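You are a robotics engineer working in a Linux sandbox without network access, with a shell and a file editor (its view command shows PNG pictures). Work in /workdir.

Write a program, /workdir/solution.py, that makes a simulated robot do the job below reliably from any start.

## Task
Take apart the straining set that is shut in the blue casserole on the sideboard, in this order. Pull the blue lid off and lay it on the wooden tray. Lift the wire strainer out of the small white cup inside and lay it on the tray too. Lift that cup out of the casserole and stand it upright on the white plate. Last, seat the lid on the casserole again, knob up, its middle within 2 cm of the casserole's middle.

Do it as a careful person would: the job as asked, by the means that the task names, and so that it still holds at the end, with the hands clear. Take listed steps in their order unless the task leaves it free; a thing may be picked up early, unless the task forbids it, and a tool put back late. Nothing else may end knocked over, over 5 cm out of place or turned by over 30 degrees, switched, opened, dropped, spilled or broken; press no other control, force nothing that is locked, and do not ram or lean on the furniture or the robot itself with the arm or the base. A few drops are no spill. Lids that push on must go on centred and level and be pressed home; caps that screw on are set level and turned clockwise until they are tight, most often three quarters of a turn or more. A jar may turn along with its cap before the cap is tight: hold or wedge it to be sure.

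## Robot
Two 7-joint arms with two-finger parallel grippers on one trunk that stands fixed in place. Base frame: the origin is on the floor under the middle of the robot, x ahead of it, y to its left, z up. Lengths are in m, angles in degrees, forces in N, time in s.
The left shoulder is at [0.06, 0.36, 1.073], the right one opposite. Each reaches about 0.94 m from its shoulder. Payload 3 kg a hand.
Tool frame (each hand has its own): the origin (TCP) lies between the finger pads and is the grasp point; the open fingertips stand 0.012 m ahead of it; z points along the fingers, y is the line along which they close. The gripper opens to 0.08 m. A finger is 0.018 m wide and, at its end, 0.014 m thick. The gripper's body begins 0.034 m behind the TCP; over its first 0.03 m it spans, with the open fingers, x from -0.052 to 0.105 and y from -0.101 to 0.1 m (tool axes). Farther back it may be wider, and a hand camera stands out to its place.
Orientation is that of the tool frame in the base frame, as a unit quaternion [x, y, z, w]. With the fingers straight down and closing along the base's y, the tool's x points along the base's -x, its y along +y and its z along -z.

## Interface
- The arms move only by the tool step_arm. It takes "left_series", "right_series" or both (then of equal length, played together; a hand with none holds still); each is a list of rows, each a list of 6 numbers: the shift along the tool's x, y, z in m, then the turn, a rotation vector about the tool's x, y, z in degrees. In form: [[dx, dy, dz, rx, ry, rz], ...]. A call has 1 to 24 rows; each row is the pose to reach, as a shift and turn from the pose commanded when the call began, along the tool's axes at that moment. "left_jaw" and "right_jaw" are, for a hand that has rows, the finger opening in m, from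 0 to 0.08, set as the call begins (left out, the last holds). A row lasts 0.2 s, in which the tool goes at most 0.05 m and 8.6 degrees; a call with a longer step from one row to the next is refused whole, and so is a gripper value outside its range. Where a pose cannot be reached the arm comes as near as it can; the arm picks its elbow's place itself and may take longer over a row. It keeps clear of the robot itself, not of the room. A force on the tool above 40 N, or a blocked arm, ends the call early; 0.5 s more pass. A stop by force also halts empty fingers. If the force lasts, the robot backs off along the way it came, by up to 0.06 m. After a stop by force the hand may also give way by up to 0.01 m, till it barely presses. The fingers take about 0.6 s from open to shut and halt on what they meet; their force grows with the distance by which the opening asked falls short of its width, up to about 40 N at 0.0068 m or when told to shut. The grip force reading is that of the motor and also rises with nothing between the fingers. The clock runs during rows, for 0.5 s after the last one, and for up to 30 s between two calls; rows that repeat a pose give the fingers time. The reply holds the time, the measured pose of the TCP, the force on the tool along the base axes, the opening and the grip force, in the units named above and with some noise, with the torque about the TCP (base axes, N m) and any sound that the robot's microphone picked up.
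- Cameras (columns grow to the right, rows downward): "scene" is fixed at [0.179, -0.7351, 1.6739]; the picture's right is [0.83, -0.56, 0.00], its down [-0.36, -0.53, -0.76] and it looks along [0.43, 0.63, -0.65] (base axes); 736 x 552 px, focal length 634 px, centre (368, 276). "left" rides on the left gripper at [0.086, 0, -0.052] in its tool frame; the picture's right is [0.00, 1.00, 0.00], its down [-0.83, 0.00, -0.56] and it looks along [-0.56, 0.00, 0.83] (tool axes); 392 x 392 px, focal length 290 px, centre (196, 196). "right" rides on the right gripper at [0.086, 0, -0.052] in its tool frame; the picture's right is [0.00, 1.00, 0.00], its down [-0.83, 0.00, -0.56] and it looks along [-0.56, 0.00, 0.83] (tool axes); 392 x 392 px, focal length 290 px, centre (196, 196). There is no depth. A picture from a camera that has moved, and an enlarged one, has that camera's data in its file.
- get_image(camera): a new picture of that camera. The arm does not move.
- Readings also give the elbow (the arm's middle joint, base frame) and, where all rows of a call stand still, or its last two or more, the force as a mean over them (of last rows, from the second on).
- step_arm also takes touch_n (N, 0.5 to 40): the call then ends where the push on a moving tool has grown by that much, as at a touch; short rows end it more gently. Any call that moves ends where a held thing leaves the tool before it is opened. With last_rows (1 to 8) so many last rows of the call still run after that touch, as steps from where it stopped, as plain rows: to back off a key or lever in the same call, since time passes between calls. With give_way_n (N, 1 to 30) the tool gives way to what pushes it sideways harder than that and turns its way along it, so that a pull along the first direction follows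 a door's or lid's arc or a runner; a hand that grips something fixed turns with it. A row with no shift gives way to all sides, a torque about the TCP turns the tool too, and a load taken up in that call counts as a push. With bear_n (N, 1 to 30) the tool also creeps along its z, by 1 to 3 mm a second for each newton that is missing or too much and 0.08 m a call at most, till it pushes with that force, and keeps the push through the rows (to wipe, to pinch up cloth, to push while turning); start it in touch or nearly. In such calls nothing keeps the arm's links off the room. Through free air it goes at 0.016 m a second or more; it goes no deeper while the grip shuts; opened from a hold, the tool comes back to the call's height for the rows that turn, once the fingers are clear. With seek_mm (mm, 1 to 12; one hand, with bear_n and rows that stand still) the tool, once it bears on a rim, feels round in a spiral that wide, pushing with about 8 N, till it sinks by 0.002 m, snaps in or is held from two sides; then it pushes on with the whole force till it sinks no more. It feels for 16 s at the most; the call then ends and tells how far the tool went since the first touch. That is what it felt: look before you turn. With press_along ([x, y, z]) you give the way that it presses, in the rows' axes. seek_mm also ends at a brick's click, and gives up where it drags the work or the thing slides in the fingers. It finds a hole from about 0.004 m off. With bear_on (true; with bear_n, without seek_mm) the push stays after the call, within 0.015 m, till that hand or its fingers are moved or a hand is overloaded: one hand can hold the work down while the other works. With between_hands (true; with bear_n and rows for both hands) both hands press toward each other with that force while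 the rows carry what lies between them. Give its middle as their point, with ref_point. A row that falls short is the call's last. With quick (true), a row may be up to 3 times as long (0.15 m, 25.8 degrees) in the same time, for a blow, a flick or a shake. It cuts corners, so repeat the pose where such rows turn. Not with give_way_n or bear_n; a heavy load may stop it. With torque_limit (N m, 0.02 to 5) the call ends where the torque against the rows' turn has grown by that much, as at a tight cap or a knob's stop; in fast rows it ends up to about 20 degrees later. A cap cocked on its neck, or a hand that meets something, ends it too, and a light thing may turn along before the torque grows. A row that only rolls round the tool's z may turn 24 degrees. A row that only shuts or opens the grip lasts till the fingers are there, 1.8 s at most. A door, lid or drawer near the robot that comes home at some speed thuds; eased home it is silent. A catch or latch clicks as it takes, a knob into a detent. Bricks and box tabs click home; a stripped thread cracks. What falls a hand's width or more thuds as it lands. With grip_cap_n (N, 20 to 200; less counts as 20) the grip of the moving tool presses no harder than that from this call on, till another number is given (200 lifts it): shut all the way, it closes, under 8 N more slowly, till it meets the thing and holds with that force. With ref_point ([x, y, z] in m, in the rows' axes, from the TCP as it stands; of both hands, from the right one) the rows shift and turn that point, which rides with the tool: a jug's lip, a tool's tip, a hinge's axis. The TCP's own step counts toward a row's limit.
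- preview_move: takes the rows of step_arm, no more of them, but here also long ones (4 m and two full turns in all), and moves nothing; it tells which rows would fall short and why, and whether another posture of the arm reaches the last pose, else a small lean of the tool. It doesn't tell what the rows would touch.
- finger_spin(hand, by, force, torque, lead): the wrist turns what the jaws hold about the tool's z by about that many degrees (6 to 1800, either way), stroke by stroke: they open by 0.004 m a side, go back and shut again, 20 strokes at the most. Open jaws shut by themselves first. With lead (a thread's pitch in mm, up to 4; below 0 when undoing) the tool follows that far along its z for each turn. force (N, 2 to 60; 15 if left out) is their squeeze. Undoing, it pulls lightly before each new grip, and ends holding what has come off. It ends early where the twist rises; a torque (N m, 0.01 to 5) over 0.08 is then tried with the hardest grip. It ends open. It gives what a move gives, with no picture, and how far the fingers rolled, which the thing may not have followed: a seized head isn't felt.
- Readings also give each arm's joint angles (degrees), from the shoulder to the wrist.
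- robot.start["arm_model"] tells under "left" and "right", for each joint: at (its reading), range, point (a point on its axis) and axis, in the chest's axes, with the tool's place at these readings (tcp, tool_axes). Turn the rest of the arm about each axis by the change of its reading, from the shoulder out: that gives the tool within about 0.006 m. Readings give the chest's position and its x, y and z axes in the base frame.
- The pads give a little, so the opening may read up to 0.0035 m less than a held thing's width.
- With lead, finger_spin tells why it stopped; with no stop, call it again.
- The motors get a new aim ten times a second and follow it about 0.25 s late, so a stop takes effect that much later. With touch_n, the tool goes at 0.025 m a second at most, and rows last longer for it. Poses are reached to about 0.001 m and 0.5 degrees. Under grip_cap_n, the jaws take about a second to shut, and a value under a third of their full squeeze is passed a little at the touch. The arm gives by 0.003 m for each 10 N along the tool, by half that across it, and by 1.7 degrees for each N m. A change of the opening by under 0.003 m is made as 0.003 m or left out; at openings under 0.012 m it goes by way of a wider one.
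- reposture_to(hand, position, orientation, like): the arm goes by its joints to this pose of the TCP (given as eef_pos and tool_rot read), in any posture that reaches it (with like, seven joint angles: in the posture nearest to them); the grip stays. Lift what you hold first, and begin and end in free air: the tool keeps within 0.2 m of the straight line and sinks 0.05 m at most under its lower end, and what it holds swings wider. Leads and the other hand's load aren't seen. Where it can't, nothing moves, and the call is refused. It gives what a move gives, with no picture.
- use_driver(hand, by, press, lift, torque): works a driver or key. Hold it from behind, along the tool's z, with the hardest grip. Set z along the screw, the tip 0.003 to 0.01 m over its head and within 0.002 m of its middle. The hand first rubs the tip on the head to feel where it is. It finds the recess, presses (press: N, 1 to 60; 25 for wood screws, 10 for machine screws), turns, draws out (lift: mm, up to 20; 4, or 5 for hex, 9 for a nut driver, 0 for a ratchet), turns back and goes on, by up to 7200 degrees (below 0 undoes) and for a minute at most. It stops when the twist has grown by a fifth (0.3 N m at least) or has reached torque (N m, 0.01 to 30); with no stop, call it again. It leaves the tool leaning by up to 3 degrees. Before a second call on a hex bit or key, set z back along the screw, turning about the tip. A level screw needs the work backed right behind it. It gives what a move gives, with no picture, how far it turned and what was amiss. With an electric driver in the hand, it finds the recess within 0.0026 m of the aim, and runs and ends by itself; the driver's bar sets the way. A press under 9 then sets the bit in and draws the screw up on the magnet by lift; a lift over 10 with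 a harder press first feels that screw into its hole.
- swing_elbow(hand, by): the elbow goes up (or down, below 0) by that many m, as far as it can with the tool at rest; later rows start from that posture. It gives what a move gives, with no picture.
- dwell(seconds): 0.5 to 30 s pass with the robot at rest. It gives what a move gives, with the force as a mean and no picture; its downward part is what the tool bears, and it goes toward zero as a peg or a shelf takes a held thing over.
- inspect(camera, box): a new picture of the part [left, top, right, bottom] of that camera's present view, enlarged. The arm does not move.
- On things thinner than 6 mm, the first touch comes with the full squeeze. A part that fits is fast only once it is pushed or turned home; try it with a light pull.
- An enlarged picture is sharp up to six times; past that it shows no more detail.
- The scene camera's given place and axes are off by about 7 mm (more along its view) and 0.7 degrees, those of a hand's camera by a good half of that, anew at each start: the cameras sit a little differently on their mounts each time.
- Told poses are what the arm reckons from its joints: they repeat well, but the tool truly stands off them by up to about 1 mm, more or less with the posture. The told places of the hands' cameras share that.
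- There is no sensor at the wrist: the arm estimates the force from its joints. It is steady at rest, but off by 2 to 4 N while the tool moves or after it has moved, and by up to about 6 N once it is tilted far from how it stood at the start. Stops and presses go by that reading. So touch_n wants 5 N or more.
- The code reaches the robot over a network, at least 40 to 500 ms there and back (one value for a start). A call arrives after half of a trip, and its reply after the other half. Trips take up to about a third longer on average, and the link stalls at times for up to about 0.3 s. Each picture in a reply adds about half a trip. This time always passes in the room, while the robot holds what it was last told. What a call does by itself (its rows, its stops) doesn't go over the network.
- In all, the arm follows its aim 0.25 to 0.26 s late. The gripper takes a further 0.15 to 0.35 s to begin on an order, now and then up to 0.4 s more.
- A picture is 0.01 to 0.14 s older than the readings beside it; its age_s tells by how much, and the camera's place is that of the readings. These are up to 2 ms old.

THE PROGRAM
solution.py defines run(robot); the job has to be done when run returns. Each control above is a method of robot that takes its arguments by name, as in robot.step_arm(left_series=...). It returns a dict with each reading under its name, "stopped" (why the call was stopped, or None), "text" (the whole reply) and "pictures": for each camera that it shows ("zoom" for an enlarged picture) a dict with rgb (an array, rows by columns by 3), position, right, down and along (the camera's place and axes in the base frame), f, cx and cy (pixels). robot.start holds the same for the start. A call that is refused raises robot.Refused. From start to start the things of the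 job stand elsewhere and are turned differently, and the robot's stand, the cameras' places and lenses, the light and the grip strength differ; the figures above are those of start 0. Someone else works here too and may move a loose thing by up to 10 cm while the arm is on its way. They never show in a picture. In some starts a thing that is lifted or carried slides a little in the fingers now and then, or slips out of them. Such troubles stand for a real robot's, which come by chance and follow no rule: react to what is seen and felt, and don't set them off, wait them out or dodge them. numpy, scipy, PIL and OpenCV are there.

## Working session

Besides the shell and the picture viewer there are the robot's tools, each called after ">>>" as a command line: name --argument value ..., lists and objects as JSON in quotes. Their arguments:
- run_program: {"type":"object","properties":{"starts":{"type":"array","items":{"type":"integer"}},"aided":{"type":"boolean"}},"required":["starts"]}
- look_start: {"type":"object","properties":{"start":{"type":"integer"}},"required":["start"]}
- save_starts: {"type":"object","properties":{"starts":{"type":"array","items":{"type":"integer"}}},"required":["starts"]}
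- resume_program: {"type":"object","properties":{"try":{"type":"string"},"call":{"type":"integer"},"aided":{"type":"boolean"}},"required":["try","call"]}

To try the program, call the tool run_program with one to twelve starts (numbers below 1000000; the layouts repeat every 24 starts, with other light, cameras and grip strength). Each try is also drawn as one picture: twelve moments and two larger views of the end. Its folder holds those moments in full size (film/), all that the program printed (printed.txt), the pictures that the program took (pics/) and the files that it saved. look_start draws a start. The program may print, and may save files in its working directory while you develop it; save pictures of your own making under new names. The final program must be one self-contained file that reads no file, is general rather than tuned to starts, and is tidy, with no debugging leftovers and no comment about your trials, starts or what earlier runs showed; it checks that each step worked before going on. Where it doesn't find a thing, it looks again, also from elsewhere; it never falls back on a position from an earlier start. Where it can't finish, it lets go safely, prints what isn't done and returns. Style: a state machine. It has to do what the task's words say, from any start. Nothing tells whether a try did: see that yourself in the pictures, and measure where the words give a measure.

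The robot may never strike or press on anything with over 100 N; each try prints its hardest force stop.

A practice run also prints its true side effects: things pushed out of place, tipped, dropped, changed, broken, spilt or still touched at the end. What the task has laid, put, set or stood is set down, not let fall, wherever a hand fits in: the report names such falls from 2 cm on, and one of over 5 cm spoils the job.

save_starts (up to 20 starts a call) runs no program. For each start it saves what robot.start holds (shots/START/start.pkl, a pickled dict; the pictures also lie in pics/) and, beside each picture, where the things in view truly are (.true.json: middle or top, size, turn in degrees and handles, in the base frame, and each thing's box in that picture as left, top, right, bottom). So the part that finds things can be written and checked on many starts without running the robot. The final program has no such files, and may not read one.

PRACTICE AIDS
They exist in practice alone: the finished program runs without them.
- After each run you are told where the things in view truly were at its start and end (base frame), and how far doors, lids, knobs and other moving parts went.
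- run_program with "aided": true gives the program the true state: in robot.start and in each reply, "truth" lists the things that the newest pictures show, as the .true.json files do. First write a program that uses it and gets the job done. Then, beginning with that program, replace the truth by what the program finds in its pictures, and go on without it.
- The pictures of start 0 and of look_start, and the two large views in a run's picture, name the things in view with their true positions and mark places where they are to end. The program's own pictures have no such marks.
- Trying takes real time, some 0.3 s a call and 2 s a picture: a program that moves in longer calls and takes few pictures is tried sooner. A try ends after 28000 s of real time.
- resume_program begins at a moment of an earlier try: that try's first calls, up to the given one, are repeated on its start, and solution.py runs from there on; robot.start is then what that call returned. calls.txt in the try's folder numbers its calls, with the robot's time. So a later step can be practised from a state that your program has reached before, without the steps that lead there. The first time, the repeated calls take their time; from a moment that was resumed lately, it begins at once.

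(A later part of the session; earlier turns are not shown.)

>>> run_program --starts '[0,1,2,3,4,5,7,8,9,10,20,21]' --aided true

```text
start 0: the program ran to its end; ended at 57 s after 37 calls; force stops 0; side effects: none; picture: runs/004_start0/film.png
truly, at the start (base frame, m): casserole lid middle [0.609, 0.112, 0.954], turned -45.0 degrees; wooden tray middle [0.938, -0.2, 0.851], turned 140.0 degrees; white plate middle [0.368, 0.295, 0.83], turned -129.0 degrees; casserole middle [0.609, 0.112, 0.876], turned -45.0 degrees
truly, at the end (base frame, m): casserole lid middle [0.871, -0.154, 0.859], turned -69.0 degrees; wooden tray middle [0.938, -0.2, 0.851], turned 140.0 degrees; tea strainer middle [0.575, 0.083, 0.889], turned -45.0 degrees; white plate middle [0.368, 0.295, 0.83], turned -129.0 degrees; casserole middle [0.609, 0.112, 0.876], turned -45.0 degrees
6] w 0.0405 g 39.5 J [9.2, 55.0, 7.0, 69.9, -8.8, 30.3, 4.1] stop stopped in row 6 (right hand): the force on the tool changed by as much as was asked; the commanded pose now lies on the row's line, as far along as the tool got
jaw t 37.4 right [0.8712, -0.1546, 0.8864] F [1.8, 0.4, 0.0] T [-0.32, 0.17, -0.05] w 0.0796 g 0.1 J [9.2, 55.3, 7.0, 69.5, -8.8, 30.4, 4.1] stop None
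move t 38.7 right [0.8514, -0.1546, 0.9805] F [1.0, -0.2, 1.2] T [-0.04, 0.04, 0.08] w 0.0796 g 0.0 J [8.7, 43.2, 7.9, 76.7, -7.9, 35.3, 4.3] stop None
move t 40.0 right [0.7757, -0.1784, 1.0617] F [0.8, 0.2, -1.0] T [-0.26, 0.17, 0.0] w 0.0796 g 0.0 J [8.7, 37.8, 8.6, 65.2, -5.5, 77.5, 2.6] stop None
move t 42.5 right [0.5349, 0.0482, 1.1025] F [0.6, 0.9, -0.3] T [-0.18, 0.37, 0.05] w 0.0796 g 0.1 J [21.7, 13.3, 21.0, 97.6, -5.0, 70.0, 3.5] stop None
move t 44.9 right [0.6315, 0.0515, 1.0517] F [-1.2, 0.2, 0.8] T [-0.07, -0.02, 0.12] w 0.0796 g 0.1 J [16.1, 31.9, 26.3, 79.5, -14.5, 72.2, -67.5] stop None
move t 49.2 right [0.5532, 0.1441, 1.0529] F [1.8, -0.6, 1.1] T [0.24, 0.07, 0.14] w 0.0796 g 0.1 J [39.7, 29.5, 7.6, 80.0, -3.7, 70.5, 77.2] stop None
move t 51.2 right [0.5929, 0.1309, 1.0464] F [0.6, 0.3, 0.5] T [-0.1, 0.02, 0.15] w 0.0796 g 0.1 J [38.3, 59.2, 10.2, 28.0, -4.0, 107.9, 32.2] stop None
move t 56.5 right [0.3009, -0.4496, 1.2222] F [-0.2, 1.3, 0.1] T [-0.16, 0.01, -0.01] w 0.0796 g 0.0 J [7.3, -57.7, -15.4, 140.6, -13.3, 95.8, -2.6] stop None
[{'name': 'casserole lid', 'centre': [0.871, -0.154, 0.859], 'size': [0.245, 0.245, 0.06], 'yaw': -69.0, 'tilt': 0, 'foot_top_z': [0.829, 0.889], 'handles': [[0.871, -0.154, 0.883]]}, {'name': 'wooden tray', 'centre': [0.938, -0.2, 0.851], 'size': [0.46, 0.31, 0.062], 'yaw': 140.0, 'tilt': 0, 'foot_top_z': [0.82, 0.882], 'handles': [[1.111, -0.343, 0.876], [0.766, -0.056, 0.876]]}, {'name': 'tea strainer', 'centre': [0.575, 0.083, 0.889], 'size': [0.184, 0.065, 0.047], 'yaw': -45.0, 'tilt': 8, 'foot_top_z': [0.854, 0.925], 'handles': [[0.548, 0.11, 0.875]]}, {'name': 'ramekin', 'centre': [0.578, 0.08, 0.849], 'size': [0.09, 0.088, 0.046], 'yaw': -45.0, 'tilt': 0, 'foot_top_z': [0.826, 0.872]}, {'name': 'white plate',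 'centre': [0.368, 0.295, 0.83], 'size': [0.21, 0.21, 0.021], 'yaw': -129.0, 'tilt': 0, 'foot_top_z': [0.82, 0.841]}, {'name': 'casserole', 'centre': [0.609, 0.112, 0.876], 'size': [0.308, 0.243, 0.111], 'yaw': -45.0, 'tilt': 0, 'foot_top_z': [0.82, 0.931], 'handles': [[0.712, 0.009, 0.915], [0.507, 0.214, 0.915]]}]

start 1: the program ran to its end; ended at 64 s after 37 calls; force stops 0; side effects: none; picture: runs/004_start1/film.png
truly, at the start (base frame, m): casserole lid middle [0.681, -0.22, 0.954], turned -90.0 degrees; wooden tray middle [0.661, -0.697, 0.851], turned 84.0 degrees; white plate middle [0.694, 0.106, 0.83], turned -109.0 degrees; casserole middle [0.681, -0.22, 0.876], turned -90.0 degrees
truly, at the end (base frame, m): casserole lid middle [0.662, -0.617, 0.859], turned -126.0 degrees; wooden tray middle [0.661, -0.697, 0.851], turned 84.0 degrees; tea strainer middle [0.636, -0.216, 0.89], turned -90.0 degrees; ramekin middle [0.636, -0.22, 0.849], turned -90.0 degrees; white plate middle [0.694, 0.106, 0.83], turned -109.0 degrees; casserole middle [0.681, -0.22, 0.876], turned -90.0 degrees
3, 4.5, 103.6, -2.9, 45.1, 1.8] stop stopped in row 10 (right hand): the force on the tool changed by as much as was asked; the commanded pose now lies on the row's line, as far along as the tool got
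jaw t 40.4 right [0.661, -0.6163, 0.8818] F [3.0, -1.1, -0.9] T [0.21, 0.14, 0.06] w 0.0801 g 0.0 J [-27.3, 31.3, 4.5, 103.6, -2.9, 45.0, 1.8] stop None
move t 42.5 right [0.6432, -0.6161, 0.9795] F [0.6, -1.1, -1.1] T [-0.08, 0.17, -0.07] w 0.0801 g 0.1 J [-27.9, 20.4, 4.5, 105.0, -1.6, 54.5, 0.4] stop None
move t 44.1 right [0.5701, -0.5781, 1.0617] F [1.1, -2.0, -0.7] T [0.21, 0.35, -0.03] w 0.0801 g 0.0 J [-27.6, 1.8, 4.6, 117.8, -0.4, 60.4, 0.3] stop None
move t 47.8 right [0.5836, -0.2425, 1.103] F [-0.2, -1.8, 0.5] T [0.12, -0.08, -0.02] w 0.0801 g 0.0 J [-8.5, -3.4, 20.8, 117.4, 1.2, 65.8, -1.0] stop None
move t 51.5 right [0.6724, -0.2834, 1.0519] F [1.9, -3.0, -2.0] T [0.23, -0.01, -0.08] w 0.0801 g 0.0 J [-11.4, 13.4, 20.0, 104.9, -4.9, 62.3, -72.3] stop None
move t 56.4 right [0.6457, -0.165, 1.0523] F [-1.0, -2.4, -1.0] T [0.25, -0.1, -0.04] w 0.0801 g 0.1 J [8.3, 13.2, 10.9, 104.3, -2.6, 63.0, 77.6] stop None
move t 59.6 right [0.6972, -0.2166, 1.0451] F [1.3, 0.2, -0.9] T [0.05, 0.13, 0.01] w 0.0801 g 0.1 J [1.1, 41.9, 19.4, 59.8, -10.5, 105.0, 4.9] stop None
move t 63.3 right [0.2994, -0.4468, 1.2199] F [1.6, -0.6, 0.6] T [-0.05, 0.11, 0.13] w 0.0801 g 0.1 J [-18.6, -55.3, -0.6, 141.8, -0.9, 93.3, -18.7] stop None
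[{'name': 'casserole lid', 'centre': [0.662, -0.617, 0.859], 'size': [0.245, 0.245, 0.06], 'yaw': -126.0, 'tilt': 0, 'foot_top_z': [0.829, 0.889], 'handles': [[0.662, -0.617, 0.883]]}, {'name': 'wooden tray', 'centre': [0.661, -0.697, 0.851], 'size': [0.46, 0.31, 0.062], 'yaw': 84.0, 'tilt': 0, 'foot_top_z': [0.82, 0.882], 'handles': [[0.636, -0.92, 0.876], [0.686, -0.474, 0.876]]}, {'name': 'tea strainer', 'centre': [0.636, -0.216, 0.89], 'size': [0.184, 0.065, 0.047], 'yaw': -90.0, 'tilt': 8, 'foot_top_z': [0.854, 0.925], 'handles': [[0.636, -0.178, 0.875]]}, {'name': 'ramekin', 'centre': [0.636, -0.22, 0.849], 'size': [0.09, 0.088, 0.046], 'yaw': -90.0, 'tilt': 0, 'foot_top_z': [0.826, 0.872]}, {'name': 'white plate', 'centre': [0.694, 0.106, 0.83], 'size': [0.21, 0.21, 0.021], 'yaw': -109.0, 'tilt': 0, 'foot_top_z': [0.82, 0.841]}, {'name': 'casserole', 'centre': [0.681, -0.22, 0.876], 'size': [0.308, 0.243, 0.111], 'yaw': -90.0, 'tilt': 0, 'foot_top_z': [0.82, 0.931], 'handles': [[0.681, -0.365, 0.915], [0.681, -0.075, 0.915]]}]

start 2: the program ran to its end; ended at 63 s after 37 calls; force stops 0; side effects: none; picture: runs/004_start2/film.png
truly, at the start (base frame, m): casserole lid middle [0.76, -0.166, 0.954], turned -90.0 degrees; wooden tray middle [0.778, -0.672, 0.851], turned 176.0 degrees; white plate middle [0.72, 0.104, 0.83], turned -90.0 degrees; casserole middle [0.76, -0.166, 0.876], turned -90.0 degrees
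truly, at the end (base frame, m): casserole lid middle [0.699, -0.659, 0.859], turned -130.0 degrees; wooden tray middle [0.778, -0.672, 0.851], turned 176.0 degrees; tea strainer middle [0.715, -0.162, 0.89], turned -90.0 degrees; ramekin middle [0.715, -0.166, 0.849], turned -90.0 degrees; white plate middle [0.72, 0.104, 0.83], turned -90.0 degrees; casserole middle [0.76, -0.166, 0.876], turned -90.0 degrees
6.8 J [-18.7, 40.1, -7.9, 88.6, 6.6, 51.9, -3.8] stop stopped in row 10 (right hand): the force on the tool changed by as much as was asked; the commanded pose now lies on the row's line, as far along as the tool got
jaw t 41.9 right [0.6986, -0.6582, 0.8813] F [0.2, -0.4, -0.3] T [0.07, 0.03, 0.07] w 0.0801 g 0.0 J [-18.6, 40.1, -7.9, 88.7, 6.5, 51.8, -3.7] stop None
move t 43.2 right [0.6782, -0.6584, 0.9795] F [0.2, -0.7, -0.6] T [0.16, 0.04, 0.0] w 0.0801 g 0.0 J [-18.3, 29.3, -9.0, 91.2, 5.1, 60.0, -3.8] stop None
move t 44.7 right [0.6088, -0.6165, 1.0625] F [-0.4, -1.4, 1.1] T [0.24, 0.07, 0.01] w 0.0801 g 0.0 J [-15.7, 10.4, -9.9, 106.7, 2.0, 62.8, -0.9] stop None
move t 48.0 right [0.6638, -0.1919, 1.1013] F [0.2, -0.7, 0.3] T [0.13, -0.08, 0.0] w 0.0801 g 0.1 J [6.7, 12.9, 9.8, 97.3, -2.2, 70.1, 1.4] stop None
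move t 50.9 right [0.7546, -0.231, 1.0531] F [0.3, -1.3, 0.3] T [0.16, 0.01, 0.04] w 0.0801 g 0.1 J [-1.3, 30.5, 15.6, 79.1, -8.1, 71.4, -71.0] stop None
move t 55.7 right [0.7229, -0.1123, 1.052] F [0.9, -0.3, 0.1] T [0.02, 0.06, 0.08] w 0.0801 g 0.1 J [22.6, 30.0, -2.7, 79.0, 1.2, 70.9, 74.8] stop None
move t 58.2 right [0.7526, -0.141, 1.0456] F [-0.5, -1.3, -0.5] T [0.18, 0.01, 0.06] w 0.0801 g 0.0 J [15.3, 61.3, 3.8, 23.9, 0.9, 109.2, 32.5] stop None
move t 63.0 right [0.3004, -0.4517, 1.2201] F [0.5, -0.6, -0.9] T [0.09, 0.08, -0.01] w 0.0801 g 0.0 J [-3.0, -55.8, -10.4, 141.1, -8.3, 94.3, -9.5] stop None
[{'name': 'casserole lid', 'centre': [0.699, -0.659, 0.859], 'size': [0.245, 0.245, 0.06], 'yaw': -130.0, 'tilt': 0, 'foot_top_z': [0.829, 0.889], 'handles': [[0.699, -0.659, 0.883]]}, {'name': 'wooden tray', 'centre': [0.778, -0.672, 0.851], 'size': [0.46, 0.31, 0.062], 'yaw': 176.0, 'tilt': 0, 'foot_top_z': [0.82, 0.882], 'handles': [[1.002, -0.686, 0.876], [0.554, -0.658, 0.876]]}, {'name': 'tea strainer', 'centre': [0.715, -0.162, 0.89], 'size': [0.184, 0.065, 0.047], 'yaw': -90.0, 'tilt': 8, 'foot_top_z': [0.854, 0.925], 'handles': [[0.715, -0.124, 0.875]]}, {'name': 'ramekin', 'centre': [0.715, -0.166, 0.849], 'size': [0.09, 0.088, 0.046], 'yaw': -90.0, 'tilt': 0, 'foot_top_z': [0.826, 0.872]}, {'name': 'white plate', 'centre': [0.72, 0.104, 0.83], 'size': [0.21, 0.21, 0.021], 'yaw': -90.0, 'tilt': 0, 'foot_top_z': [0.82, 0.841]}, {'name': 'casserole', 'centre': [0.76, -0.166, 0.876], 'size': [0.308, 0.243, 0.111], 'yaw': -90.0, 'tilt': 0, 'foot_top_z': [0.82, 0.931], 'handles': [[0.76, -0.311, 0.915], [0.76, -0.021, 0.915]]}]

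start 3: the program ran to its end; ended at 55 s after 37 calls; force stops 0; side effects: none; picture: runs/004_start3/film.png
truly, at the start (base frame, m): casserole lid middle [0.723, -0.12, 0.954], turned -90.0 degrees; wooden tray middle [0.743, -0.52, 0.851], turned -90.0 degrees; white plate middle [0.622, 0.228, 0.83], turned 35.0 degrees; casserole middle [0.723, -0.12, 0.876], turned -90.0 degrees
truly, at the end (base frame, m): casserole lid middle [0.737, -0.441, 0.859], turned -117.0 degrees; wooden tray middle [0.743, -0.52, 0.851], turned -90.0 degrees; tea strainer middle [0.678, -0.116, 0.89], turned -90.0 degrees; ramekin middle [0.678, -0.12, 0.849], turned -90.0 degrees; white plate middle [0.622, 0.228, 0.83], turned 35.0 degrees; casserole middle [0.723, -0.12, 0.876], turned -90.0 degrees
5 g 36.6 J [-4.2, 35.5, -3.0, 96.4, 2.7, 48.1, -1.7] stop stopped in row 10 (right hand): the force on the tool changed by as much as was asked; the commanded pose now lies on the row's line, as far along as the tool got
jaw t 35.8 right [0.7355, -0.4404, 0.8806] F [1.2, 0.0, 0.9] T [0.1, 0.1, 0.06] w 0.0795 g 0.0 J [-4.2, 35.6, -3.0, 96.3, 2.7, 48.2, -1.7] stop None
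move t 36.9 right [0.7134, -0.44, 0.9793] F [1.0, -2.3, -1.4] T [0.29, 0.06, 0.02] w 0.0795 g 0.1 J [-4.0, 24.0, -3.5, 99.3, 1.9, 56.7, -1.4] stop None
move t 38.2 right [0.6374, -0.4276, 1.0624] F [1.2, -1.6, -0.3] T [0.25, 0.15, 0.0] w 0.0795 g 0.0 J [-3.2, 6.1, -3.7, 112.2, 0.7, 61.6, -0.4] stop None
move t 40.3 right [0.6307, -0.1536, 1.0999] F [1.1, -2.4, 0.2] T [0.17, 0.13, 0.09] w 0.0795 g 0.0 J [11.1, 9.4, 9.6, 102.3, -2.1, 68.7, 1.4] stop None
move t 42.7 right [0.7225, -0.1848, 1.0528] F [0.3, -0.5, -0.7] T [0.14, 0.05, 0.08] w 0.0795 g 0.0 J [3.2, 26.1, 14.4, 85.9, -6.8, 69.0, -71.3] stop None
move t 47.1 right [0.6817, -0.0697, 1.0524] F [-0.6, -1.9, 0.1] T [0.27, -0.14, 0.12] w 0.0795 g 0.1 J [26.4, 25.4, -1.7, 86.2, 0.7, 68.3, 75.0] stop None
move t 49.4 right [0.7222, -0.1031, 1.0451] F [-0.1, -1.3, -0.2] T [0.17, -0.03, 0.04] w 0.0795 g 0.0 J [19.1, 62.4, 4.4, 21.7, -0.1, 114.2, 21.4] stop None
move t 54.6 right [0.3007, -0.4493, 1.2207] F [-0.2, -1.3, -0.4] T [0.2, 0.02, 0.02] w 0.0795 g 0.1 J [-1.8, -55.8, -10.6, 140.9, -8.7, 94.7, -8.6] stop None
[{'name': 'casserole lid', 'centre': [0.737, -0.441, 0.859], 'size': [0.245, 0.245, 0.06], 'yaw': -117.0, 'tilt': 0, 'foot_top_z': [0.829, 0.889], 'handles': [[0.737, -0.441, 0.883]]}, {'name': 'wooden tray', 'centre': [0.743, -0.52, 0.851], 'size': [0.46, 0.31, 0.062], 'yaw': -90.0, 'tilt': 0, 'foot_top_z': [0.82, 0.882], 'handles': [[0.743, -0.296, 0.876], [0.743, -0.745, 0.876]]}, {'name': 'tea strainer', 'centre': [0.678, -0.116, 0.89], 'size': [0.184, 0.065, 0.047], 'yaw': -90.0, 'tilt': 8, 'foot_top_z': [0.854, 0.925], 'handles': [[0.678, -0.078, 0.875]]}, {'name': 'ramekin', 'centre': [0.678, -0.12, 0.849], 'size': [0.09, 0.088, 0.046], 'yaw': -90.0, 'tilt': 0, 'foot_top_z': [0.826, 0.872]}, {'name': 'white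 plate', 'centre': [0.622, 0.228, 0.83], 'size': [0.21, 0.21, 0.021], 'yaw': 35.0, 'tilt': 0, 'foot_top_z': [0.82, 0.841]}, {'name': 'casserole', 'centre': [0.723, -0.12, 0.876], 'size': [0.308, 0.243, 0.111], 'yaw': -90.0, 'tilt': 0, 'foot_top_z': [0.82, 0.931], 'handles': [[0.723, -0.265, 0.915], [0.723, 0.025, 0.915]]}]

start 4: the program ran to its end; ended at 65 s after 37 calls; force stops 0; side effects: none; picture: runs/004_start4/film.png
truly, at the start (base frame, m): casserole lid middle [0.66, 0.04, 0.954], turned -90.0 degrees; wooden tray middle [0.669, -0.324, 0.851], turned -174.0 degrees; white plate middle [0.752, 0.395, 0.83], turned 17.0 degrees; casserole middle [0.66, 0.04, 0.876], turned -90.0 degrees
truly, at the end (base frame, m): casserole lid middle [0.589, -0.324, 0.859], turned -119.0 degrees; wooden tray middle [0.669, -0.324, 0.851], turned -174.0 degrees; tea strainer middle [0.615, 0.044, 0.89], turned -90.0 degrees; ramekin middle [0.615, 0.04, 0.849], turned -90.0 degrees; white plate middle [0.752, 0.395, 0.83], turned 17.0 degrees; casserole middle [0.66, 0.04, 0.876], turned -90.0 degrees
 w 0.0406 g 39.6 J [0.6, 14.3, 3.2, 131.4, -1.9, 34.6, 1.1] stop stopped in row 9 (right hand): the force on the tool changed by as much as was asked; the commanded pose now lies on the row's line, as far along as the tool got
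jaw t 42.2 right [0.5883, -0.3235, 0.8812] F [-0.8, -0.3, -0.8] T [0.04, -0.11, -0.05] w 0.08 g 0.1 J [0.7, 14.3, 3.2, 131.4, -1.9, 34.6, 1.1] stop None
move t 43.5 right [0.5681, -0.3251, 0.9791] F [0.8, -0.4, 0.2] T [0.03, 0.02, -0.05] w 0.08 g 0.1 J [0.5, 0.4, 3.6, 132.7, -0.4, 47.1, 0.1] stop None
move t 44.9 right [0.4905, -0.3309, 1.0616] F [1.0, 0.7, 0.2] T [-0.14, 0.15, -0.06] w 0.08 g 0.1 J [0.7, -19.6, 3.0, 141.0, 1.4, 58.3, -1.0] stop None
move t 48.5 right [0.5779, -0.0154, 1.1015] F [-0.2, -1.1, -0.4] T [0.01, -0.17, -0.04] w 0.08 g 0.0 J [16.4, 12.5, 19.0, 98.5, -4.3, 69.8, 2.8] stop None
move t 52.2 right [0.6756, -0.0226, 1.0524] F [-0.1, -1.4, -1.4] T [0.02, -0.14, -0.14] w 0.08 g 0.1 J [10.4, 30.9, 24.2, 80.3, -12.8, 71.6, -67.8] stop None
move t 57.1 right [0.6073, 0.0784, 1.0517] F [0.3, -1.0, 1.1] T [0.06, -0.1, -0.12] w 0.08 g 0.0 J [34.2, 28.7, 5.9, 81.1, -3.0, 70.3, 76.5] stop None
move t 59.6 right [0.6476, 0.0599, 1.0465] F [0.7, -0.5, 0.0] T [-0.02, -0.06, -0.13] w 0.08 g 0.0 J [31.6, 61.6, 10.8, 23.4, -5.2, 110.6, 30.7] stop None
move t 64.8 right [0.2982, -0.4502, 1.2191] F [1.0, 0.6, 0.2] T [-0.01, 0.07, -0.26] w 0.08 g 0.1 J [2.8, -57.3, -13.5, 141.4, -11.1, 95.1, -5.6] stop None
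[{'name': 'casserole lid', 'centre': [0.589, -0.324, 0.859], 'size': [0.245, 0.245, 0.06], 'yaw': -119.0, 'tilt': 0, 'foot_top_z': [0.829, 0.889], 'handles': [[0.589, -0.324, 0.883]]}, {'name': 'wooden tray', 'centre': [0.669, -0.324, 0.851], 'size': [0.46, 0.31, 0.062], 'yaw': -174.0, 'tilt': 0, 'foot_top_z': [0.82, 0.882], 'handles': [[0.892, -0.299, 0.876], [0.446, -0.349, 0.876]]}, {'name': 'tea strainer', 'centre': [0.615, 0.044, 0.89], 'size': [0.184, 0.065, 0.047], 'yaw': -90.0, 'tilt': 8, 'foot_top_z': [0.854, 0.925], 'handles': [[0.615, 0.082, 0.875]]}, {'name': 'ramekin', 'centre': [0.615, 0.04, 0.849], 'size': [0.09, 0.088, 0.046], 'yaw': -90.0, 'tilt': 0, 'foot_top_z': [0.826, 0.872]}, {'name': 'white plate', 'centre': [0.752, 0.395, 0.83], 'size': [0.21, 0.21, 0.021], 'yaw': 17.0, 'tilt': 0, 'foot_top_z': [0.82, 0.841]}, {'name': 'casserole', 'centre': [0.66, 0.04, 0.876], 'size': [0.308, 0.243, 0.111], 'yaw': -90.0, 'tilt': 0, 'foot_top_z': [0.82, 0.931], 'handles': [[0.66, -0.105, 0.915], [0.66, 0.185, 0.915]]}]

start 5: the program ran to its end; ended at 63 s after 37 calls; force stops 0; side effects: none; picture: runs/004_start5/film.png
truly, at the start (base frame, m): casserole lid middle [0.62, 0.03, 0.954], turned -45.0 degrees; wooden tray middle [0.94, -0.281, 0.851], turned -76.0 degrees; white plate middle [0.371, 0.188, 0.83], turned 40.0 degrees; casserole middle [0.62, 0.03, 0.876], turned -45.0 degrees
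truly, at the end (base frame, m): casserole lid middle [0.914, -0.205, 0.859], turned -69.0 degrees; wooden tray middle [0.94, -0.281, 0.851], turned -76.0 degrees; tea strainer middle [0.586, 0.002, 0.889], turned -45.0 degrees; ramekin middle [0.588, -0.001, 0.849], turned -45.0 degrees; white plate middle [0.371, 0.188, 0.83], turned 40.0 degrees; casserole middle [0.62, 0.03, 0.876], turned -45.0 degrees
[0.37, 0.04, -0.04] w 0.0403 g 31.7 J [7.2, 64.3, 5.4, 53.4, -6.3, 37.4, 2.3] stop stopped in row 10 (right hand): the force on the tool changed by as much as was asked; the commanded pose now lies on the row's line, as far along as the tool got
jaw t 41.5 right [0.9135, -0.2052, 0.8807] F [0.0, -1.1, 1.3] T [0.22, 0.03, -0.12] w 0.08 g 0.0 J [7.5, 64.7, 5.0, 52.7, -6.6, 37.6, 2.6] stop None
move t 43.1 right [0.8923, -0.2053, 0.9801] F [-0.9, -1.7, 0.7] T [0.32, -0.11, -0.03] w 0.08 g 0.1 J [7.1, 50.2, 5.5, 64.2, -6.2, 40.7, 3.0] stop None
move t 44.5 right [0.8155, -0.2228, 1.063] F [0.7, 0.1, 1.0] T [0.04, 0.05, -0.08] w 0.08 g 0.1 J [7.3, 47.2, 6.0, 48.9, -4.3, 83.6, 1.5] stop None
move t 47.3 right [0.5388, -0.0264, 1.101] F [0.5, 1.6, -0.1] T [-0.15, 0.01, 0.01] w 0.08 g 0.1 J [17.7, 5.3, 17.9, 107.6, -2.0, 67.6, 1.7] stop None
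move t 50.0 right [0.6373, -0.0327, 1.0526] F [-0.8, -0.5, 0.2] T [0.06, -0.1, -0.02] w 0.08 g 0.1 J [11.4, 22.5, 21.3, 92.3, -8.3, 66.9, -70.8] stop None
move t 54.5 right [0.5662, 0.0684, 1.0513] F [0.9, 0.8, 0.9] T [-0.09, 0.07, 0.0] w 0.08 g 0.1 J [34.4, 21.2, 6.9, 92.8, -2.8, 66.2, 77.5] stop None
move t 57.4 right [0.6251, 0.041, 1.0441] F [-1.0, 1.0, 1.3] T [-0.07, -0.1, 0.15] w 0.08 g 0.1 J [31.0, 58.7, 12.5, 29.0, -8.2, 115.5, 10.4] stop None
move t 62.6 right [0.3014, -0.4496, 1.2211] F [0.0, -0.6, 0.1] T [0.03, -0.13, 0.0] w 0.08 g 0.0 J [-2.3, -55.8, -10.2, 141.0, -8.6, 94.3, -8.9] stop None
[{'name': 'casserole lid', 'centre': [0.914, -0.205, 0.859], 'size': [0.245, 0.245, 0.06], 'yaw': -69.0, 'tilt': 0, 'foot_top_z': [0.829, 0.889], 'handles': [[0.914, -0.205, 0.883]]}, {'name': 'wooden tray', 'centre': [0.94, -0.281, 0.851], 'size': [0.46, 0.31, 0.062], 'yaw': -76.0, 'tilt': 0, 'foot_top_z': [0.82, 0.882], 'handles': [[0.887, -0.063, 0.876], [0.994, -0.5, 0.876]]}, {'name': 'tea strainer', 'centre': [0.586, 0.002, 0.889], 'size': [0.184, 0.065, 0.047], 'yaw': -45.0, 'tilt': 8, 'foot_top_z': [0.854, 0.925], 'handles': [[0.558, 0.029, 0.875]]}, {'name': 'ramekin', 'centre': [0.588, -0.001, 0.849], 'size': [0.09, 0.088, 0.046], 'yaw': -45.0, 'tilt': 0, 'foot_top_z': [0.826, 0.872]}, {'name': 'white plate', 'centre': [0.371, 0.188, 0.83], 'size': [0.21, 0.21, 0.021], 'yaw': 40.0, 'tilt': 0, 'foot_top_z': [0.82, 0.841]}, {'name': 'casserole', 'centre': [0.62, 0.03, 0.876], 'size': [0.308, 0.243, 0.111], 'yaw': -45.0, 'tilt': 0, 'foot_top_z': [0.82, 0.931], 'handles': [[0.723, -0.072, 0.915], [0.518, 0.133, 0.915]]}]

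start 7: the program ran to its end; ended at 58 s after 37 calls; force stops 0; side effects: none; picture: runs/004_start7/film.png
truly, at the start (base frame, m): casserole lid middle [0.673, -0.22, 0.954], turned -90.0 degrees; wooden tray middle [0.568, -0.741, 0.851], turned 90.0 degrees; white plate middle [0.76, 0.084, 0.83], turned -1.0 degrees; casserole middle [0.673, -0.22, 0.876], turned -90.0 degrees
truly, at the end (base frame, m): casserole lid middle [0.56, -0.661, 0.859], turned -132.0 degrees; wooden tray middle [0.568, -0.741, 0.851], turned 90.0 degrees; tea strainer middle [0.628, -0.216, 0.89], turned -90.0 degrees; ramekin middle [0.628, -0.22, 0.849], turned -90.0 degrees; white plate middle [0.76, 0.084, 0.83], turned -1.0 degrees; casserole middle [0.673, -0.22, 0.876], turned -90.0 degrees
.9, 119.9, -1.2, 39.7, 1.0] stop stopped in row 7 (right hand): the force on the tool changed by as much as was asked; the commanded pose now lies on the row's line, as far along as the tool got
jaw t 38.4 right [0.5602, -0.6609, 0.8871] F [1.3, 0.3, -0.8] T [-0.12, -0.17, -0.17] w 0.0799 g 0.0 J [-32.9, 20.8, 1.9, 119.8, -1.2, 39.7, 1.0] stop None
move t 39.7 right [0.5395, -0.661, 0.9797] F [0.8, 0.5, -0.7] T [-0.03, 0.0, -0.22] w 0.0799 g 0.1 J [-33.4, 9.2, 1.3, 121.0, -0.3, 50.1, -0.7] stop None
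move t 40.9 right [0.4755, -0.6099, 1.0615] F [0.3, -0.3, -0.8] T [-0.09, -0.08, -0.18] w 0.0799 g 0.1 J [-32.5, -10.2, 1.4, 131.7, 0.2, 58.3, 0.0] stop None
move t 44.0 right [0.5751, -0.2415, 1.1036] F [-0.2, -0.8, -0.5] T [-0.13, -0.21, 0.01] w 0.0799 g 0.1 J [-9.2, -4.9, 21.4, 119.1, 2.3, 65.6, -1.9] stop None
move t 46.7 right [0.6651, -0.2859, 1.0514] F [-0.6, -0.8, -0.8] T [-0.03, -0.16, 0.0] w 0.0799 g 0.1 J [-11.6, 12.3, 20.0, 106.3, -4.9, 62.4, -72.8] stop None
move t 51.2 right [0.6383, -0.1643, 1.0523] F [0.1, -0.5, -1.0] T [-0.02, -0.25, 0.07] w 0.0799 g 0.1 J [3.2, 11.9, 16.7, 106.5, -4.1, 61.9, 78.9] stop None
move t 54.2 right [0.6886, -0.2172, 1.0437] F [-0.8, -0.3, -0.3] T [-0.32, -0.11, -0.04] w 0.0799 g 0.0 J [-0.5, 39.7, 20.9, 64.1, -10.6, 103.3, 5.8] stop None
move t 57.8 right [0.301, -0.4497, 1.2197] F [1.4, -0.2, -1.1] T [0.0, 0.16, 0.04] w 0.0799 g 0.0 J [-19.7, -54.7, -0.4, 141.5, -0.3, 93.1, -20.2] stop None
[{'name': 'casserole lid', 'centre': [0.56, -0.661, 0.859], 'size': [0.245, 0.245, 0.06], 'yaw': -132.0, 'tilt': 0, 'foot_top_z': [0.829, 0.889], 'handles': [[0.56, -0.661, 0.883]]}, {'name': 'wooden tray', 'centre': [0.568, -0.741, 0.851], 'size': [0.46, 0.31, 0.062], 'yaw': 90.0, 'tilt': 0, 'foot_top_z': [0.82, 0.882], 'handles': [[0.57, -0.966, 0.876], [0.566, -0.517, 0.876]]}, {'name': 'tea strainer', 'centre': [0.628, -0.216, 0.89], 'size': [0.184, 0.065, 0.047], 'yaw': -90.0, 'tilt': 8, 'foot_top_z': [0.854, 0.925], 'handles': [[0.628, -0.178, 0.875]]}, {'name': 'ramekin', 'centre': [0.628, -0.22, 0.849], 'size': [0.09, 0.088, 0.046], 'yaw': -90.0, 'tilt': 0, 'foot_top_z': [0.826, 0.872]}, {'name': 'white plate', 'centre': [0.76, 0.084, 0.83], 'size': [0.21, 0.21, 0.021], 'yaw': -1.0, 'tilt': 0, 'foot_top_z': [0.82, 0.841]}, {'name':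 'casserole', 'centre': [0.673, -0.22, 0.876], 'size': [0.308, 0.243, 0.111], 'yaw': -90.0, 'tilt': 0, 'foot_top_z': [0.82, 0.931], 'handles': [[0.673, -0.365, 0.915], [0.673, -0.075, 0.915]]}]

start 8: the program ran to its end; ended at 59 s after 37 calls; force stops 0; side effects: none; picture: runs/004_start8/film.png
truly, at the start (base frame, m): casserole lid middle [0.61, -0.028, 0.954], turned -90.0 degrees; wooden tray middle [0.608, -0.477, 0.851], turned -17.0 degrees; white plate middle [0.63, 0.396, 0.83], turned -155.0 degrees; casserole middle [0.61, -0.028, 0.876], turned -90.0 degrees
truly, at the end (base frame, m): casserole lid middle [0.53, -0.461, 0.859], turned -133.0 degrees; wooden tray middle [0.608, -0.477, 0.851], turned -17.0 degrees; tea strainer middle [0.565, -0.024, 0.89], turned -90.0 degrees; ramekin middle [0.565, -0.028, 0.849], turned -90.0 degrees; white plate middle [0.63, 0.396, 0.83], turned -155.0 degrees; casserole middle [0.61, -0.028, 0.876], turned -90.0 degrees
9.6, 7.7, -2.4, 141.5, 0.5, 30.7, -0.5] stop stopped in row 9 (right hand): the force on the tool changed by as much as was asked; the commanded pose now lies on the row's line, as far along as the tool got
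jaw t 39.1 right [0.5291, -0.4607, 0.8803] F [-0.1, -1.3, -0.1] T [-0.07, 0.13, 0.05] w 0.0799 g 0.1 J [-9.7, 7.8, -2.4, 141.5, 0.6, 30.7, -0.5] stop None
move t 40.3 right [0.5093, -0.4611, 0.9802] F [-0.1, 0.1, -1.7] T [-0.11, 0.01, 0.1] w 0.0799 g 0.1 J [-9.8, -7.6, -2.9, 142.1, -0.5, 45.4, -0.3] stop None
move t 41.6 right [0.4327, -0.4404, 1.0612] F [0.3, 0.0, -0.5] T [-0.07, 0.1, 0.02] w 0.0799 g 0.0 J [-9.9, -29.1, -2.2, 149.2, -1.2, 59.7, 0.9] stop None
move t 44.5 right [0.5279, -0.0797, 1.104] F [-1.4, -1.5, -0.4] T [0.18, -0.05, -0.08] w 0.0799 g 0.1 J [11.9, -1.6, 18.8, 115.4, 0.8, 66.3, -0.5] stop None
move t 47.2 right [0.6216, -0.0923, 1.0509] F [-1.1, 0.1, -0.2] T [-0.08, 0.01, -0.03] w 0.0799 g 0.1 J [7.9, 14.6, 19.2, 103.2, -5.4, 63.3, -72.1] stop None
move t 51.7 right [0.56, 0.0129, 1.0526] F [-0.2, -0.9, -0.7] T [0.1, 0.05, 0.11] w 0.0799 g 0.1 J [27.2, 14.1, 10.3, 103.0, -2.6, 63.0, 77.5] stop None
move t 54.6 right [0.6238, -0.0183, 1.0443] F [-1.4, -1.5, -1.4] T [0.03, -0.05, -0.03] w 0.0799 g 0.1 J [22.0, 43.2, 16.1, 57.1, -9.0, 105.7, 4.2] stop None
move t 58.6 right [0.3, -0.4495, 1.2211] F [-0.2, -0.8, -0.5] T [0.08, 0.16, 0.0] w 0.0799 g 0.1 J [-5.0, -55.9, -8.8, 141.3, -7.5, 94.0, -10.6] stop None
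[{'name': 'casserole lid', 'centre': [0.53, -0.461, 0.859], 'size': [0.245, 0.245, 0.06], 'yaw': -133.0, 'tilt': 0, 'foot_top_z': [0.829, 0.889], 'handles': [[0.53, -0.461, 0.883]]}, {'name': 'wooden tray', 'centre': [0.608, -0.477, 0.851], 'size': [0.46, 0.31, 0.062], 'yaw': -17.0, 'tilt': 0, 'foot_top_z': [0.82, 0.882], 'handles': [[0.394, -0.411, 0.876], [0.822, -0.543, 0.876]]}, {'name': 'tea strainer', 'centre': [0.565, -0.024, 0.89], 'size': [0.184, 0.065, 0.047], 'yaw': -90.0, 'tilt': 8, 'foot_top_z': [0.854, 0.925], 'handles': [[0.565, 0.014, 0.875]]}, {'name': 'ramekin', 'centre': [0.565, -0.028, 0.849], 'size': [0.09, 0.088, 0.046], 'yaw': -90.0, 'tilt': 0, 'foot_top_z': [0.826, 0.872]}, {'name': 'white plate', 'centre': [0.63, 0.396, 0.83], 'size': [0.21, 0.21, 0.021], 'yaw': -155.0, 'tilt': 0, 'foot_top_z': [0.82, 0.841]}, {'name': 'casserole', 'centre': [0.61, -0.028, 0.876], 'size': [0.308, 0.243, 0.111], 'yaw': -90.0, 'tilt': 0, 'foot_top_z': [0.82, 0.931], 'handles': [[0.61, -0.173, 0.915], [0.61, 0.117, 0.915]]}]

start 9: the program ran to its end; ended at 57 s after 37 calls; force stops 0; side effects: none; picture: runs/004_start9/film.png
truly, at the start (base frame, m): casserole lid middle [0.61, -0.141, 0.954], turned -90.0 degrees; wooden tray middle [0.638, -0.591, 0.851], turned -98.0 degrees; white plate middle [0.508, 0.33, 0.83], turned 84.0 degrees; casserole middle [0.61, -0.141, 0.876], turned -90.0 degrees
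truly, at the end (base frame, m): casserole lid middle [0.642, -0.511, 0.859], turned -126.0 degrees; wooden tray middle [0.638, -0.591, 0.851], turned -98.0 degrees; tea strainer middle [0.565, -0.137, 0.89], turned -90.0 degrees; ramekin middle [0.565, -0.141, 0.849], turned -90.0 degrees; white plate middle [0.508, 0.33, 0.83], turned 84.0 degrees; casserole middle [0.61, -0.141, 0.876], turned -90.0 degrees
5, 23.8, 3.0, 116.3, -1.9, 40.1, 1.1] stop stopped in row 10 (right hand): the force on the tool changed by as much as was asked; the commanded pose now lies on the row's line, as far along as the tool got
jaw t 38.5 right [0.6408, -0.5099, 0.8803] F [2.1, 1.0, 2.0] T [-0.01, 0.07, -0.09] w 0.0794 g 0.1 J [-17.4, 23.8, 3.0, 116.4, -1.9, 40.0, 1.2] stop None
move t 39.7 right [0.6213, -0.5114, 0.9797] F [0.1, 0.1, -0.5] T [0.1, -0.2, -0.08] w 0.0794 g 0.1 J [-17.9, 11.5, 2.9, 117.8, -0.7, 50.8, -0.2] stop None
move t 40.8 right [0.5448, -0.4853, 1.0618] F [-0.8, -0.3, 0.4] T [0.04, -0.29, -0.14] w 0.0794 g 0.0 J [-17.5, -7.6, 3.0, 128.8, 0.4, 58.4, 0.1] stop None
move t 43.1 right [0.5184, -0.1773, 1.1037] F [-1.1, 1.3, 0.8] T [-0.02, -0.26, -0.09] w 0.0794 g 0.1 J [1.3, -11.1, 19.3, 125.5, 4.0, 65.4, -3.2] stop None
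move t 45.6 right [0.6123, -0.2063, 1.0513] F [0.2, 0.6, 0.0] T [-0.07, -0.09, -0.14] w 0.0794 g 0.1 J [0.9, 5.5, 15.0, 114.9, -1.4, 59.7, -75.2] stop None
move t 50.1 right [0.5664, -0.0918, 1.053] F [0.7, -0.9, -0.9] T [0.14, -0.07, 0.03] w 0.0794 g 0.1 J [13.3, 5.4, 14.9, 114.7, -1.3, 60.0, 77.1] stop None
move t 52.8 right [0.6255, -0.136, 1.0433] F [-1.2, 0.4, 1.3] T [-0.01, -0.14, -0.06] w 0.0794 g 0.0 J [6.5, 30.4, 20.0, 78.9, -7.8, 97.4, 5.3] stop None
move t 56.8 right [0.3015, -0.4498, 1.2203] F [-0.4, 0.4, 1.2] T [0.15, -0.07, -0.07] w 0.0794 g 0.1 J [-13.3, -54.8, -4.1, 141.4, -3.5, 93.2, -16.3] stop None
[{'name': 'casserole lid', 'centre': [0.642, -0.511, 0.859], 'size': [0.245, 0.245, 0.06], 'yaw': -126.0, 'tilt': 0, 'foot_top_z': [0.829, 0.889], 'handles': [[0.642, -0.511, 0.883]]}, {'name': 'wooden tray', 'centre': [0.638, -0.591, 0.851], 'size': [0.46, 0.31, 0.062], 'yaw': -98.0, 'tilt': 0, 'foot_top_z': [0.82, 0.882], 'handles': [[0.668, -0.368, 0.876], [0.608, -0.814, 0.876]]}, {'name': 'tea strainer', 'centre': [0.565, -0.137, 0.89], 'size': [0.184, 0.065, 0.047], 'yaw': -90.0, 'tilt': 8, 'foot_top_z': [0.854, 0.925], 'handles': [[0.565, -0.099, 0.875]]}, {'name': 'ramekin', 'centre': [0.565, -0.141, 0.849], 'size': [0.09, 0.088, 0.046], 'yaw': -90.0, 'tilt': 0, 'foot_top_z': [0.826, 0.872]}, {'name': 'white plate', 'centre': [0.508, 0.33, 0.83], 'size': [0.21, 0.21, 0.021], 'yaw': 84.0, 'tilt': 0, 'foot_top_z': [0.82, 0.841]}, {'name': 'casserole', 'centre': [0.61, -0.141, 0.876], 'size': [0.308, 0.243, 0.111], 'yaw': -90.0, 'tilt': 0, 'foot_top_z': [0.82, 0.931], 'handles': [[0.61, -0.286, 0.915], [0.61, 0.004, 0.915]]}]

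start 10: the program ran to its end; ended at 60 s after 37 calls; force stops 0; side effects: none; picture: runs/004_start10/film.png
truly, at the start (base frame, m): casserole lid middle [0.602, -0.12, 0.954], turned -90.0 degrees; wooden tray middle [0.544, -0.581, 0.851], turned -69.0 degrees; white plate middle [0.452, 0.217, 0.83], turned -112.0 degrees; casserole middle [0.602, -0.12, 0.876], turned -90.0 degrees
truly, at the end (base frame, m): casserole lid middle [0.508, -0.509, 0.859], turned -132.0 degrees; wooden tray middle [0.544, -0.581, 0.851], turned -69.0 degrees; tea strainer middle [0.557, -0.116, 0.89], turned -90.0 degrees; ramekin middle [0.557, -0.12, 0.849], turned -90.0 degrees; white plate middle [0.452, 0.217, 0.83], turned -112.0 degrees; casserole middle [0.602, -0.12, 0.876], turned -90.0 degrees
-2.5, 143.0, 0.1, 30.2, -0.3] stop stopped in row 10 (right hand): the force on the tool changed by as much as was asked; the commanded pose now lies on the row's line, as far along as the tool got
jaw t 38.6 right [0.5076, -0.5084, 0.8802] F [-0.9, -1.3, 0.2] T [-0.13, -0.18, -0.2] w 0.0801 g 0.0 J [-15.8, 6.7, -2.5, 143.1, 0.1, 30.2, -0.3] stop None
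move t 40.0 right [0.4879, -0.5101, 0.9798] F [-1.6, 0.7, 2.0] T [-0.12, -0.02, 0.09] w 0.0801 g 0.0 J [-16.1, -8.6, -3.3, 143.2, -0.5, 45.4, -0.9] stop None
move t 42.0 right [0.4153, -0.4778, 1.0619] F [0.9, 0.8, 0.5] T [-0.14, 0.11, 0.04] w 0.0801 g 0.0 J [-16.0, -30.4, -2.3, 150.0, -1.1, 60.2, 1.2] stop None
move t 45.3 right [0.5109, -0.1608, 1.1004] F [1.0, -0.2, 0.3] T [-0.06, -0.03, -0.01] w 0.0801 g 0.0 J [6.0, -11.1, 17.0, 126.1, 3.2, 64.7, -2.7] stop None
move t 48.7 right [0.6055, -0.1841, 1.052] F [-0.3, 0.8, -0.2] T [-0.26, -0.12, -0.07] w 0.0801 g 0.0 J [5.3, 5.6, 12.9, 114.4, -1.4, 60.4, -75.0] stop None
move t 53.0 right [0.5572, -0.0727, 1.0514] F [0.3, 0.4, 0.4] T [0.02, -0.13, 0.06] w 0.0801 g 0.1 J [17.5, 5.7, 12.9, 114.5, -1.5, 60.0, 77.3] stop None
move t 55.8 right [0.6169, -0.1133, 1.0451] F [-0.1, 0.0, 0.9] T [0.05, 0.05, -0.19] w 0.0801 g 0.0 J [11.7, 29.8, 16.1, 78.9, -6.3, 97.1, 4.1] stop None
move t 59.3 right [0.3005, -0.4498, 1.2209] F [0.6, -0.5, -0.1] T [-0.02, 0.01, 0.05] w 0.0801 g 0.0 J [-9.7, -55.3, -6.1, 141.4, -5.2, 93.4, -13.6] stop None
[{'name': 'casserole lid', 'centre': [0.508, -0.509, 0.859], 'size': [0.245, 0.245, 0.06], 'yaw': -132.0, 'tilt': 0, 'foot_top_z': [0.829, 0.889], 'handles': [[0.508, -0.509, 0.883]]}, {'name': 'wooden tray', 'centre': [0.544, -0.581, 0.851], 'size': [0.46, 0.31, 0.062], 'yaw': -69.0, 'tilt': 0, 'foot_top_z': [0.82, 0.882], 'handles': [[0.464, -0.371, 0.876], [0.624, -0.791, 0.876]]}, {'name': 'tea strainer', 'centre': [0.557, -0.116, 0.89], 'size': [0.184, 0.065, 0.047], 'yaw': -90.0, 'tilt': 8, 'foot_top_z': [0.854, 0.925], 'handles': [[0.557, -0.078, 0.875]]}, {'name': 'ramekin', 'centre': [0.557, -0.12, 0.849], 'size': [0.09, 0.088, 0.046], 'yaw': -90.0, 'tilt': 0, 'foot_top_z': [0.826, 0.872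]}, {'name': 'white plate', 'centre': [0.452, 0.217, 0.83], 'size': [0.21, 0.21, 0.021], 'yaw': -112.0, 'tilt': 0, 'foot_top_z': [0.82, 0.841]}, {'name': 'casserole', 'centre': [0.602, -0.12, 0.876], 'size': [0.308, 0.243, 0.111], 'yaw': -90.0, 'tilt': 0, 'foot_top_z': [0.82, 0.931], 'handles': [[0.602, -0.265, 0.915], [0.602, 0.025, 0.915]]}]

start 20: the program ran to its end; ended at 71 s after 37 calls; force stops 0; side effects: none; picture: runs/004_start20/film.png
truly, at the start (base frame, m): casserole lid middle [0.603, 0.118, 0.954], turned -45.0 degrees; wooden tray middle [0.973, -0.249, 0.851], turned -138.0 degrees; white plate middle [0.384, 0.281, 0.83], turned -45.0 degrees; casserole middle [0.603, 0.118, 0.876], turned -45.0 degrees
truly, at the end (base frame, m): casserole lid middle [0.908, -0.297, 0.859], turned -81.0 degrees; wooden tray middle [0.973, -0.249, 0.851], turned -138.0 degrees; white plate middle [0.384, 0.281, 0.83], turned -45.0 degrees; casserole middle [0.603, 0.118, 0.876], turned -45.0 degrees
03 g 44.6 J [2.3, 59.2, 3.2, 62.9, -4.2, 32.9, 1.8] stop stopped in row 9 (right hand): the force on the tool changed by as much as was asked; the commanded pose now lies on the row's line, as far along as the tool got
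jaw t 46.7 right [0.908, -0.2961, 0.8796] F [-1.4, -0.1, 1.4] T [0.24, 0.06, 0.11] w 0.0801 g 0.1 J [2.2, 59.3, 3.2, 62.8, -4.2, 33.0, 1.7] stop None
move t 48.3 right [0.8881, -0.2971, 0.98] F [-1.1, -0.5, 0.2] T [0.17, -0.02, 0.07] w 0.0801 g 0.1 J [1.8, 45.9, 3.6, 71.5, -3.8, 37.6, 1.7] stop None
move t 49.9 right [0.81, -0.3042, 1.0619] F [-0.7, -1.6, 0.3] T [0.28, -0.02, -0.1] w 0.0801 g 0.1 J [1.9, 41.8, 3.9, 58.2, -2.5, 80.3, 1.0] stop None
move t 53.6 right [0.5295, 0.0537, 1.1018] F [0.2, -1.5, 1.4] T [0.34, 0.07, -0.04] w 0.0801 g 0.1 J [22.7, 13.2, 20.8, 97.7, -5.3, 69.9, 3.8] stop None
move t 56.8 right [0.6271, 0.0579, 1.0517] F [-0.2, -1.9, 1.7] T [0.28, -0.14, -0.02] w 0.0801 g 0.0 J [16.8, 31.9, 26.2, 79.5, -14.1, 72.1, -67.8] stop None
move t 61.7 right [0.546, 0.1497, 1.0534] F [-1.7, -1.6, 3.0] T [0.16, -0.09, -0.02] w 0.0801 g 0.1 J [40.6, 29.5, 7.5, 79.8, -3.8, 71.0, 77.3] stop None
move t 64.4 right [0.5861, 0.1351, 1.0458] F [-0.8, -1.5, 2.1] T [0.41, -0.23, -0.01] w 0.0801 g 0.0 J [37.4, 55.9, 12.7, 34.3, -5.5, 105.2, 32.3] stop None
move t 70.2 right [0.3021, -0.4487, 1.2232] F [-1.5, -1.6, 3.2] T [0.27, -0.17, -0.06] w 0.0801 g 0.1 J [8.5, -57.5, -15.9, 140.2, -13.7, 96.1, -1.9] stop None
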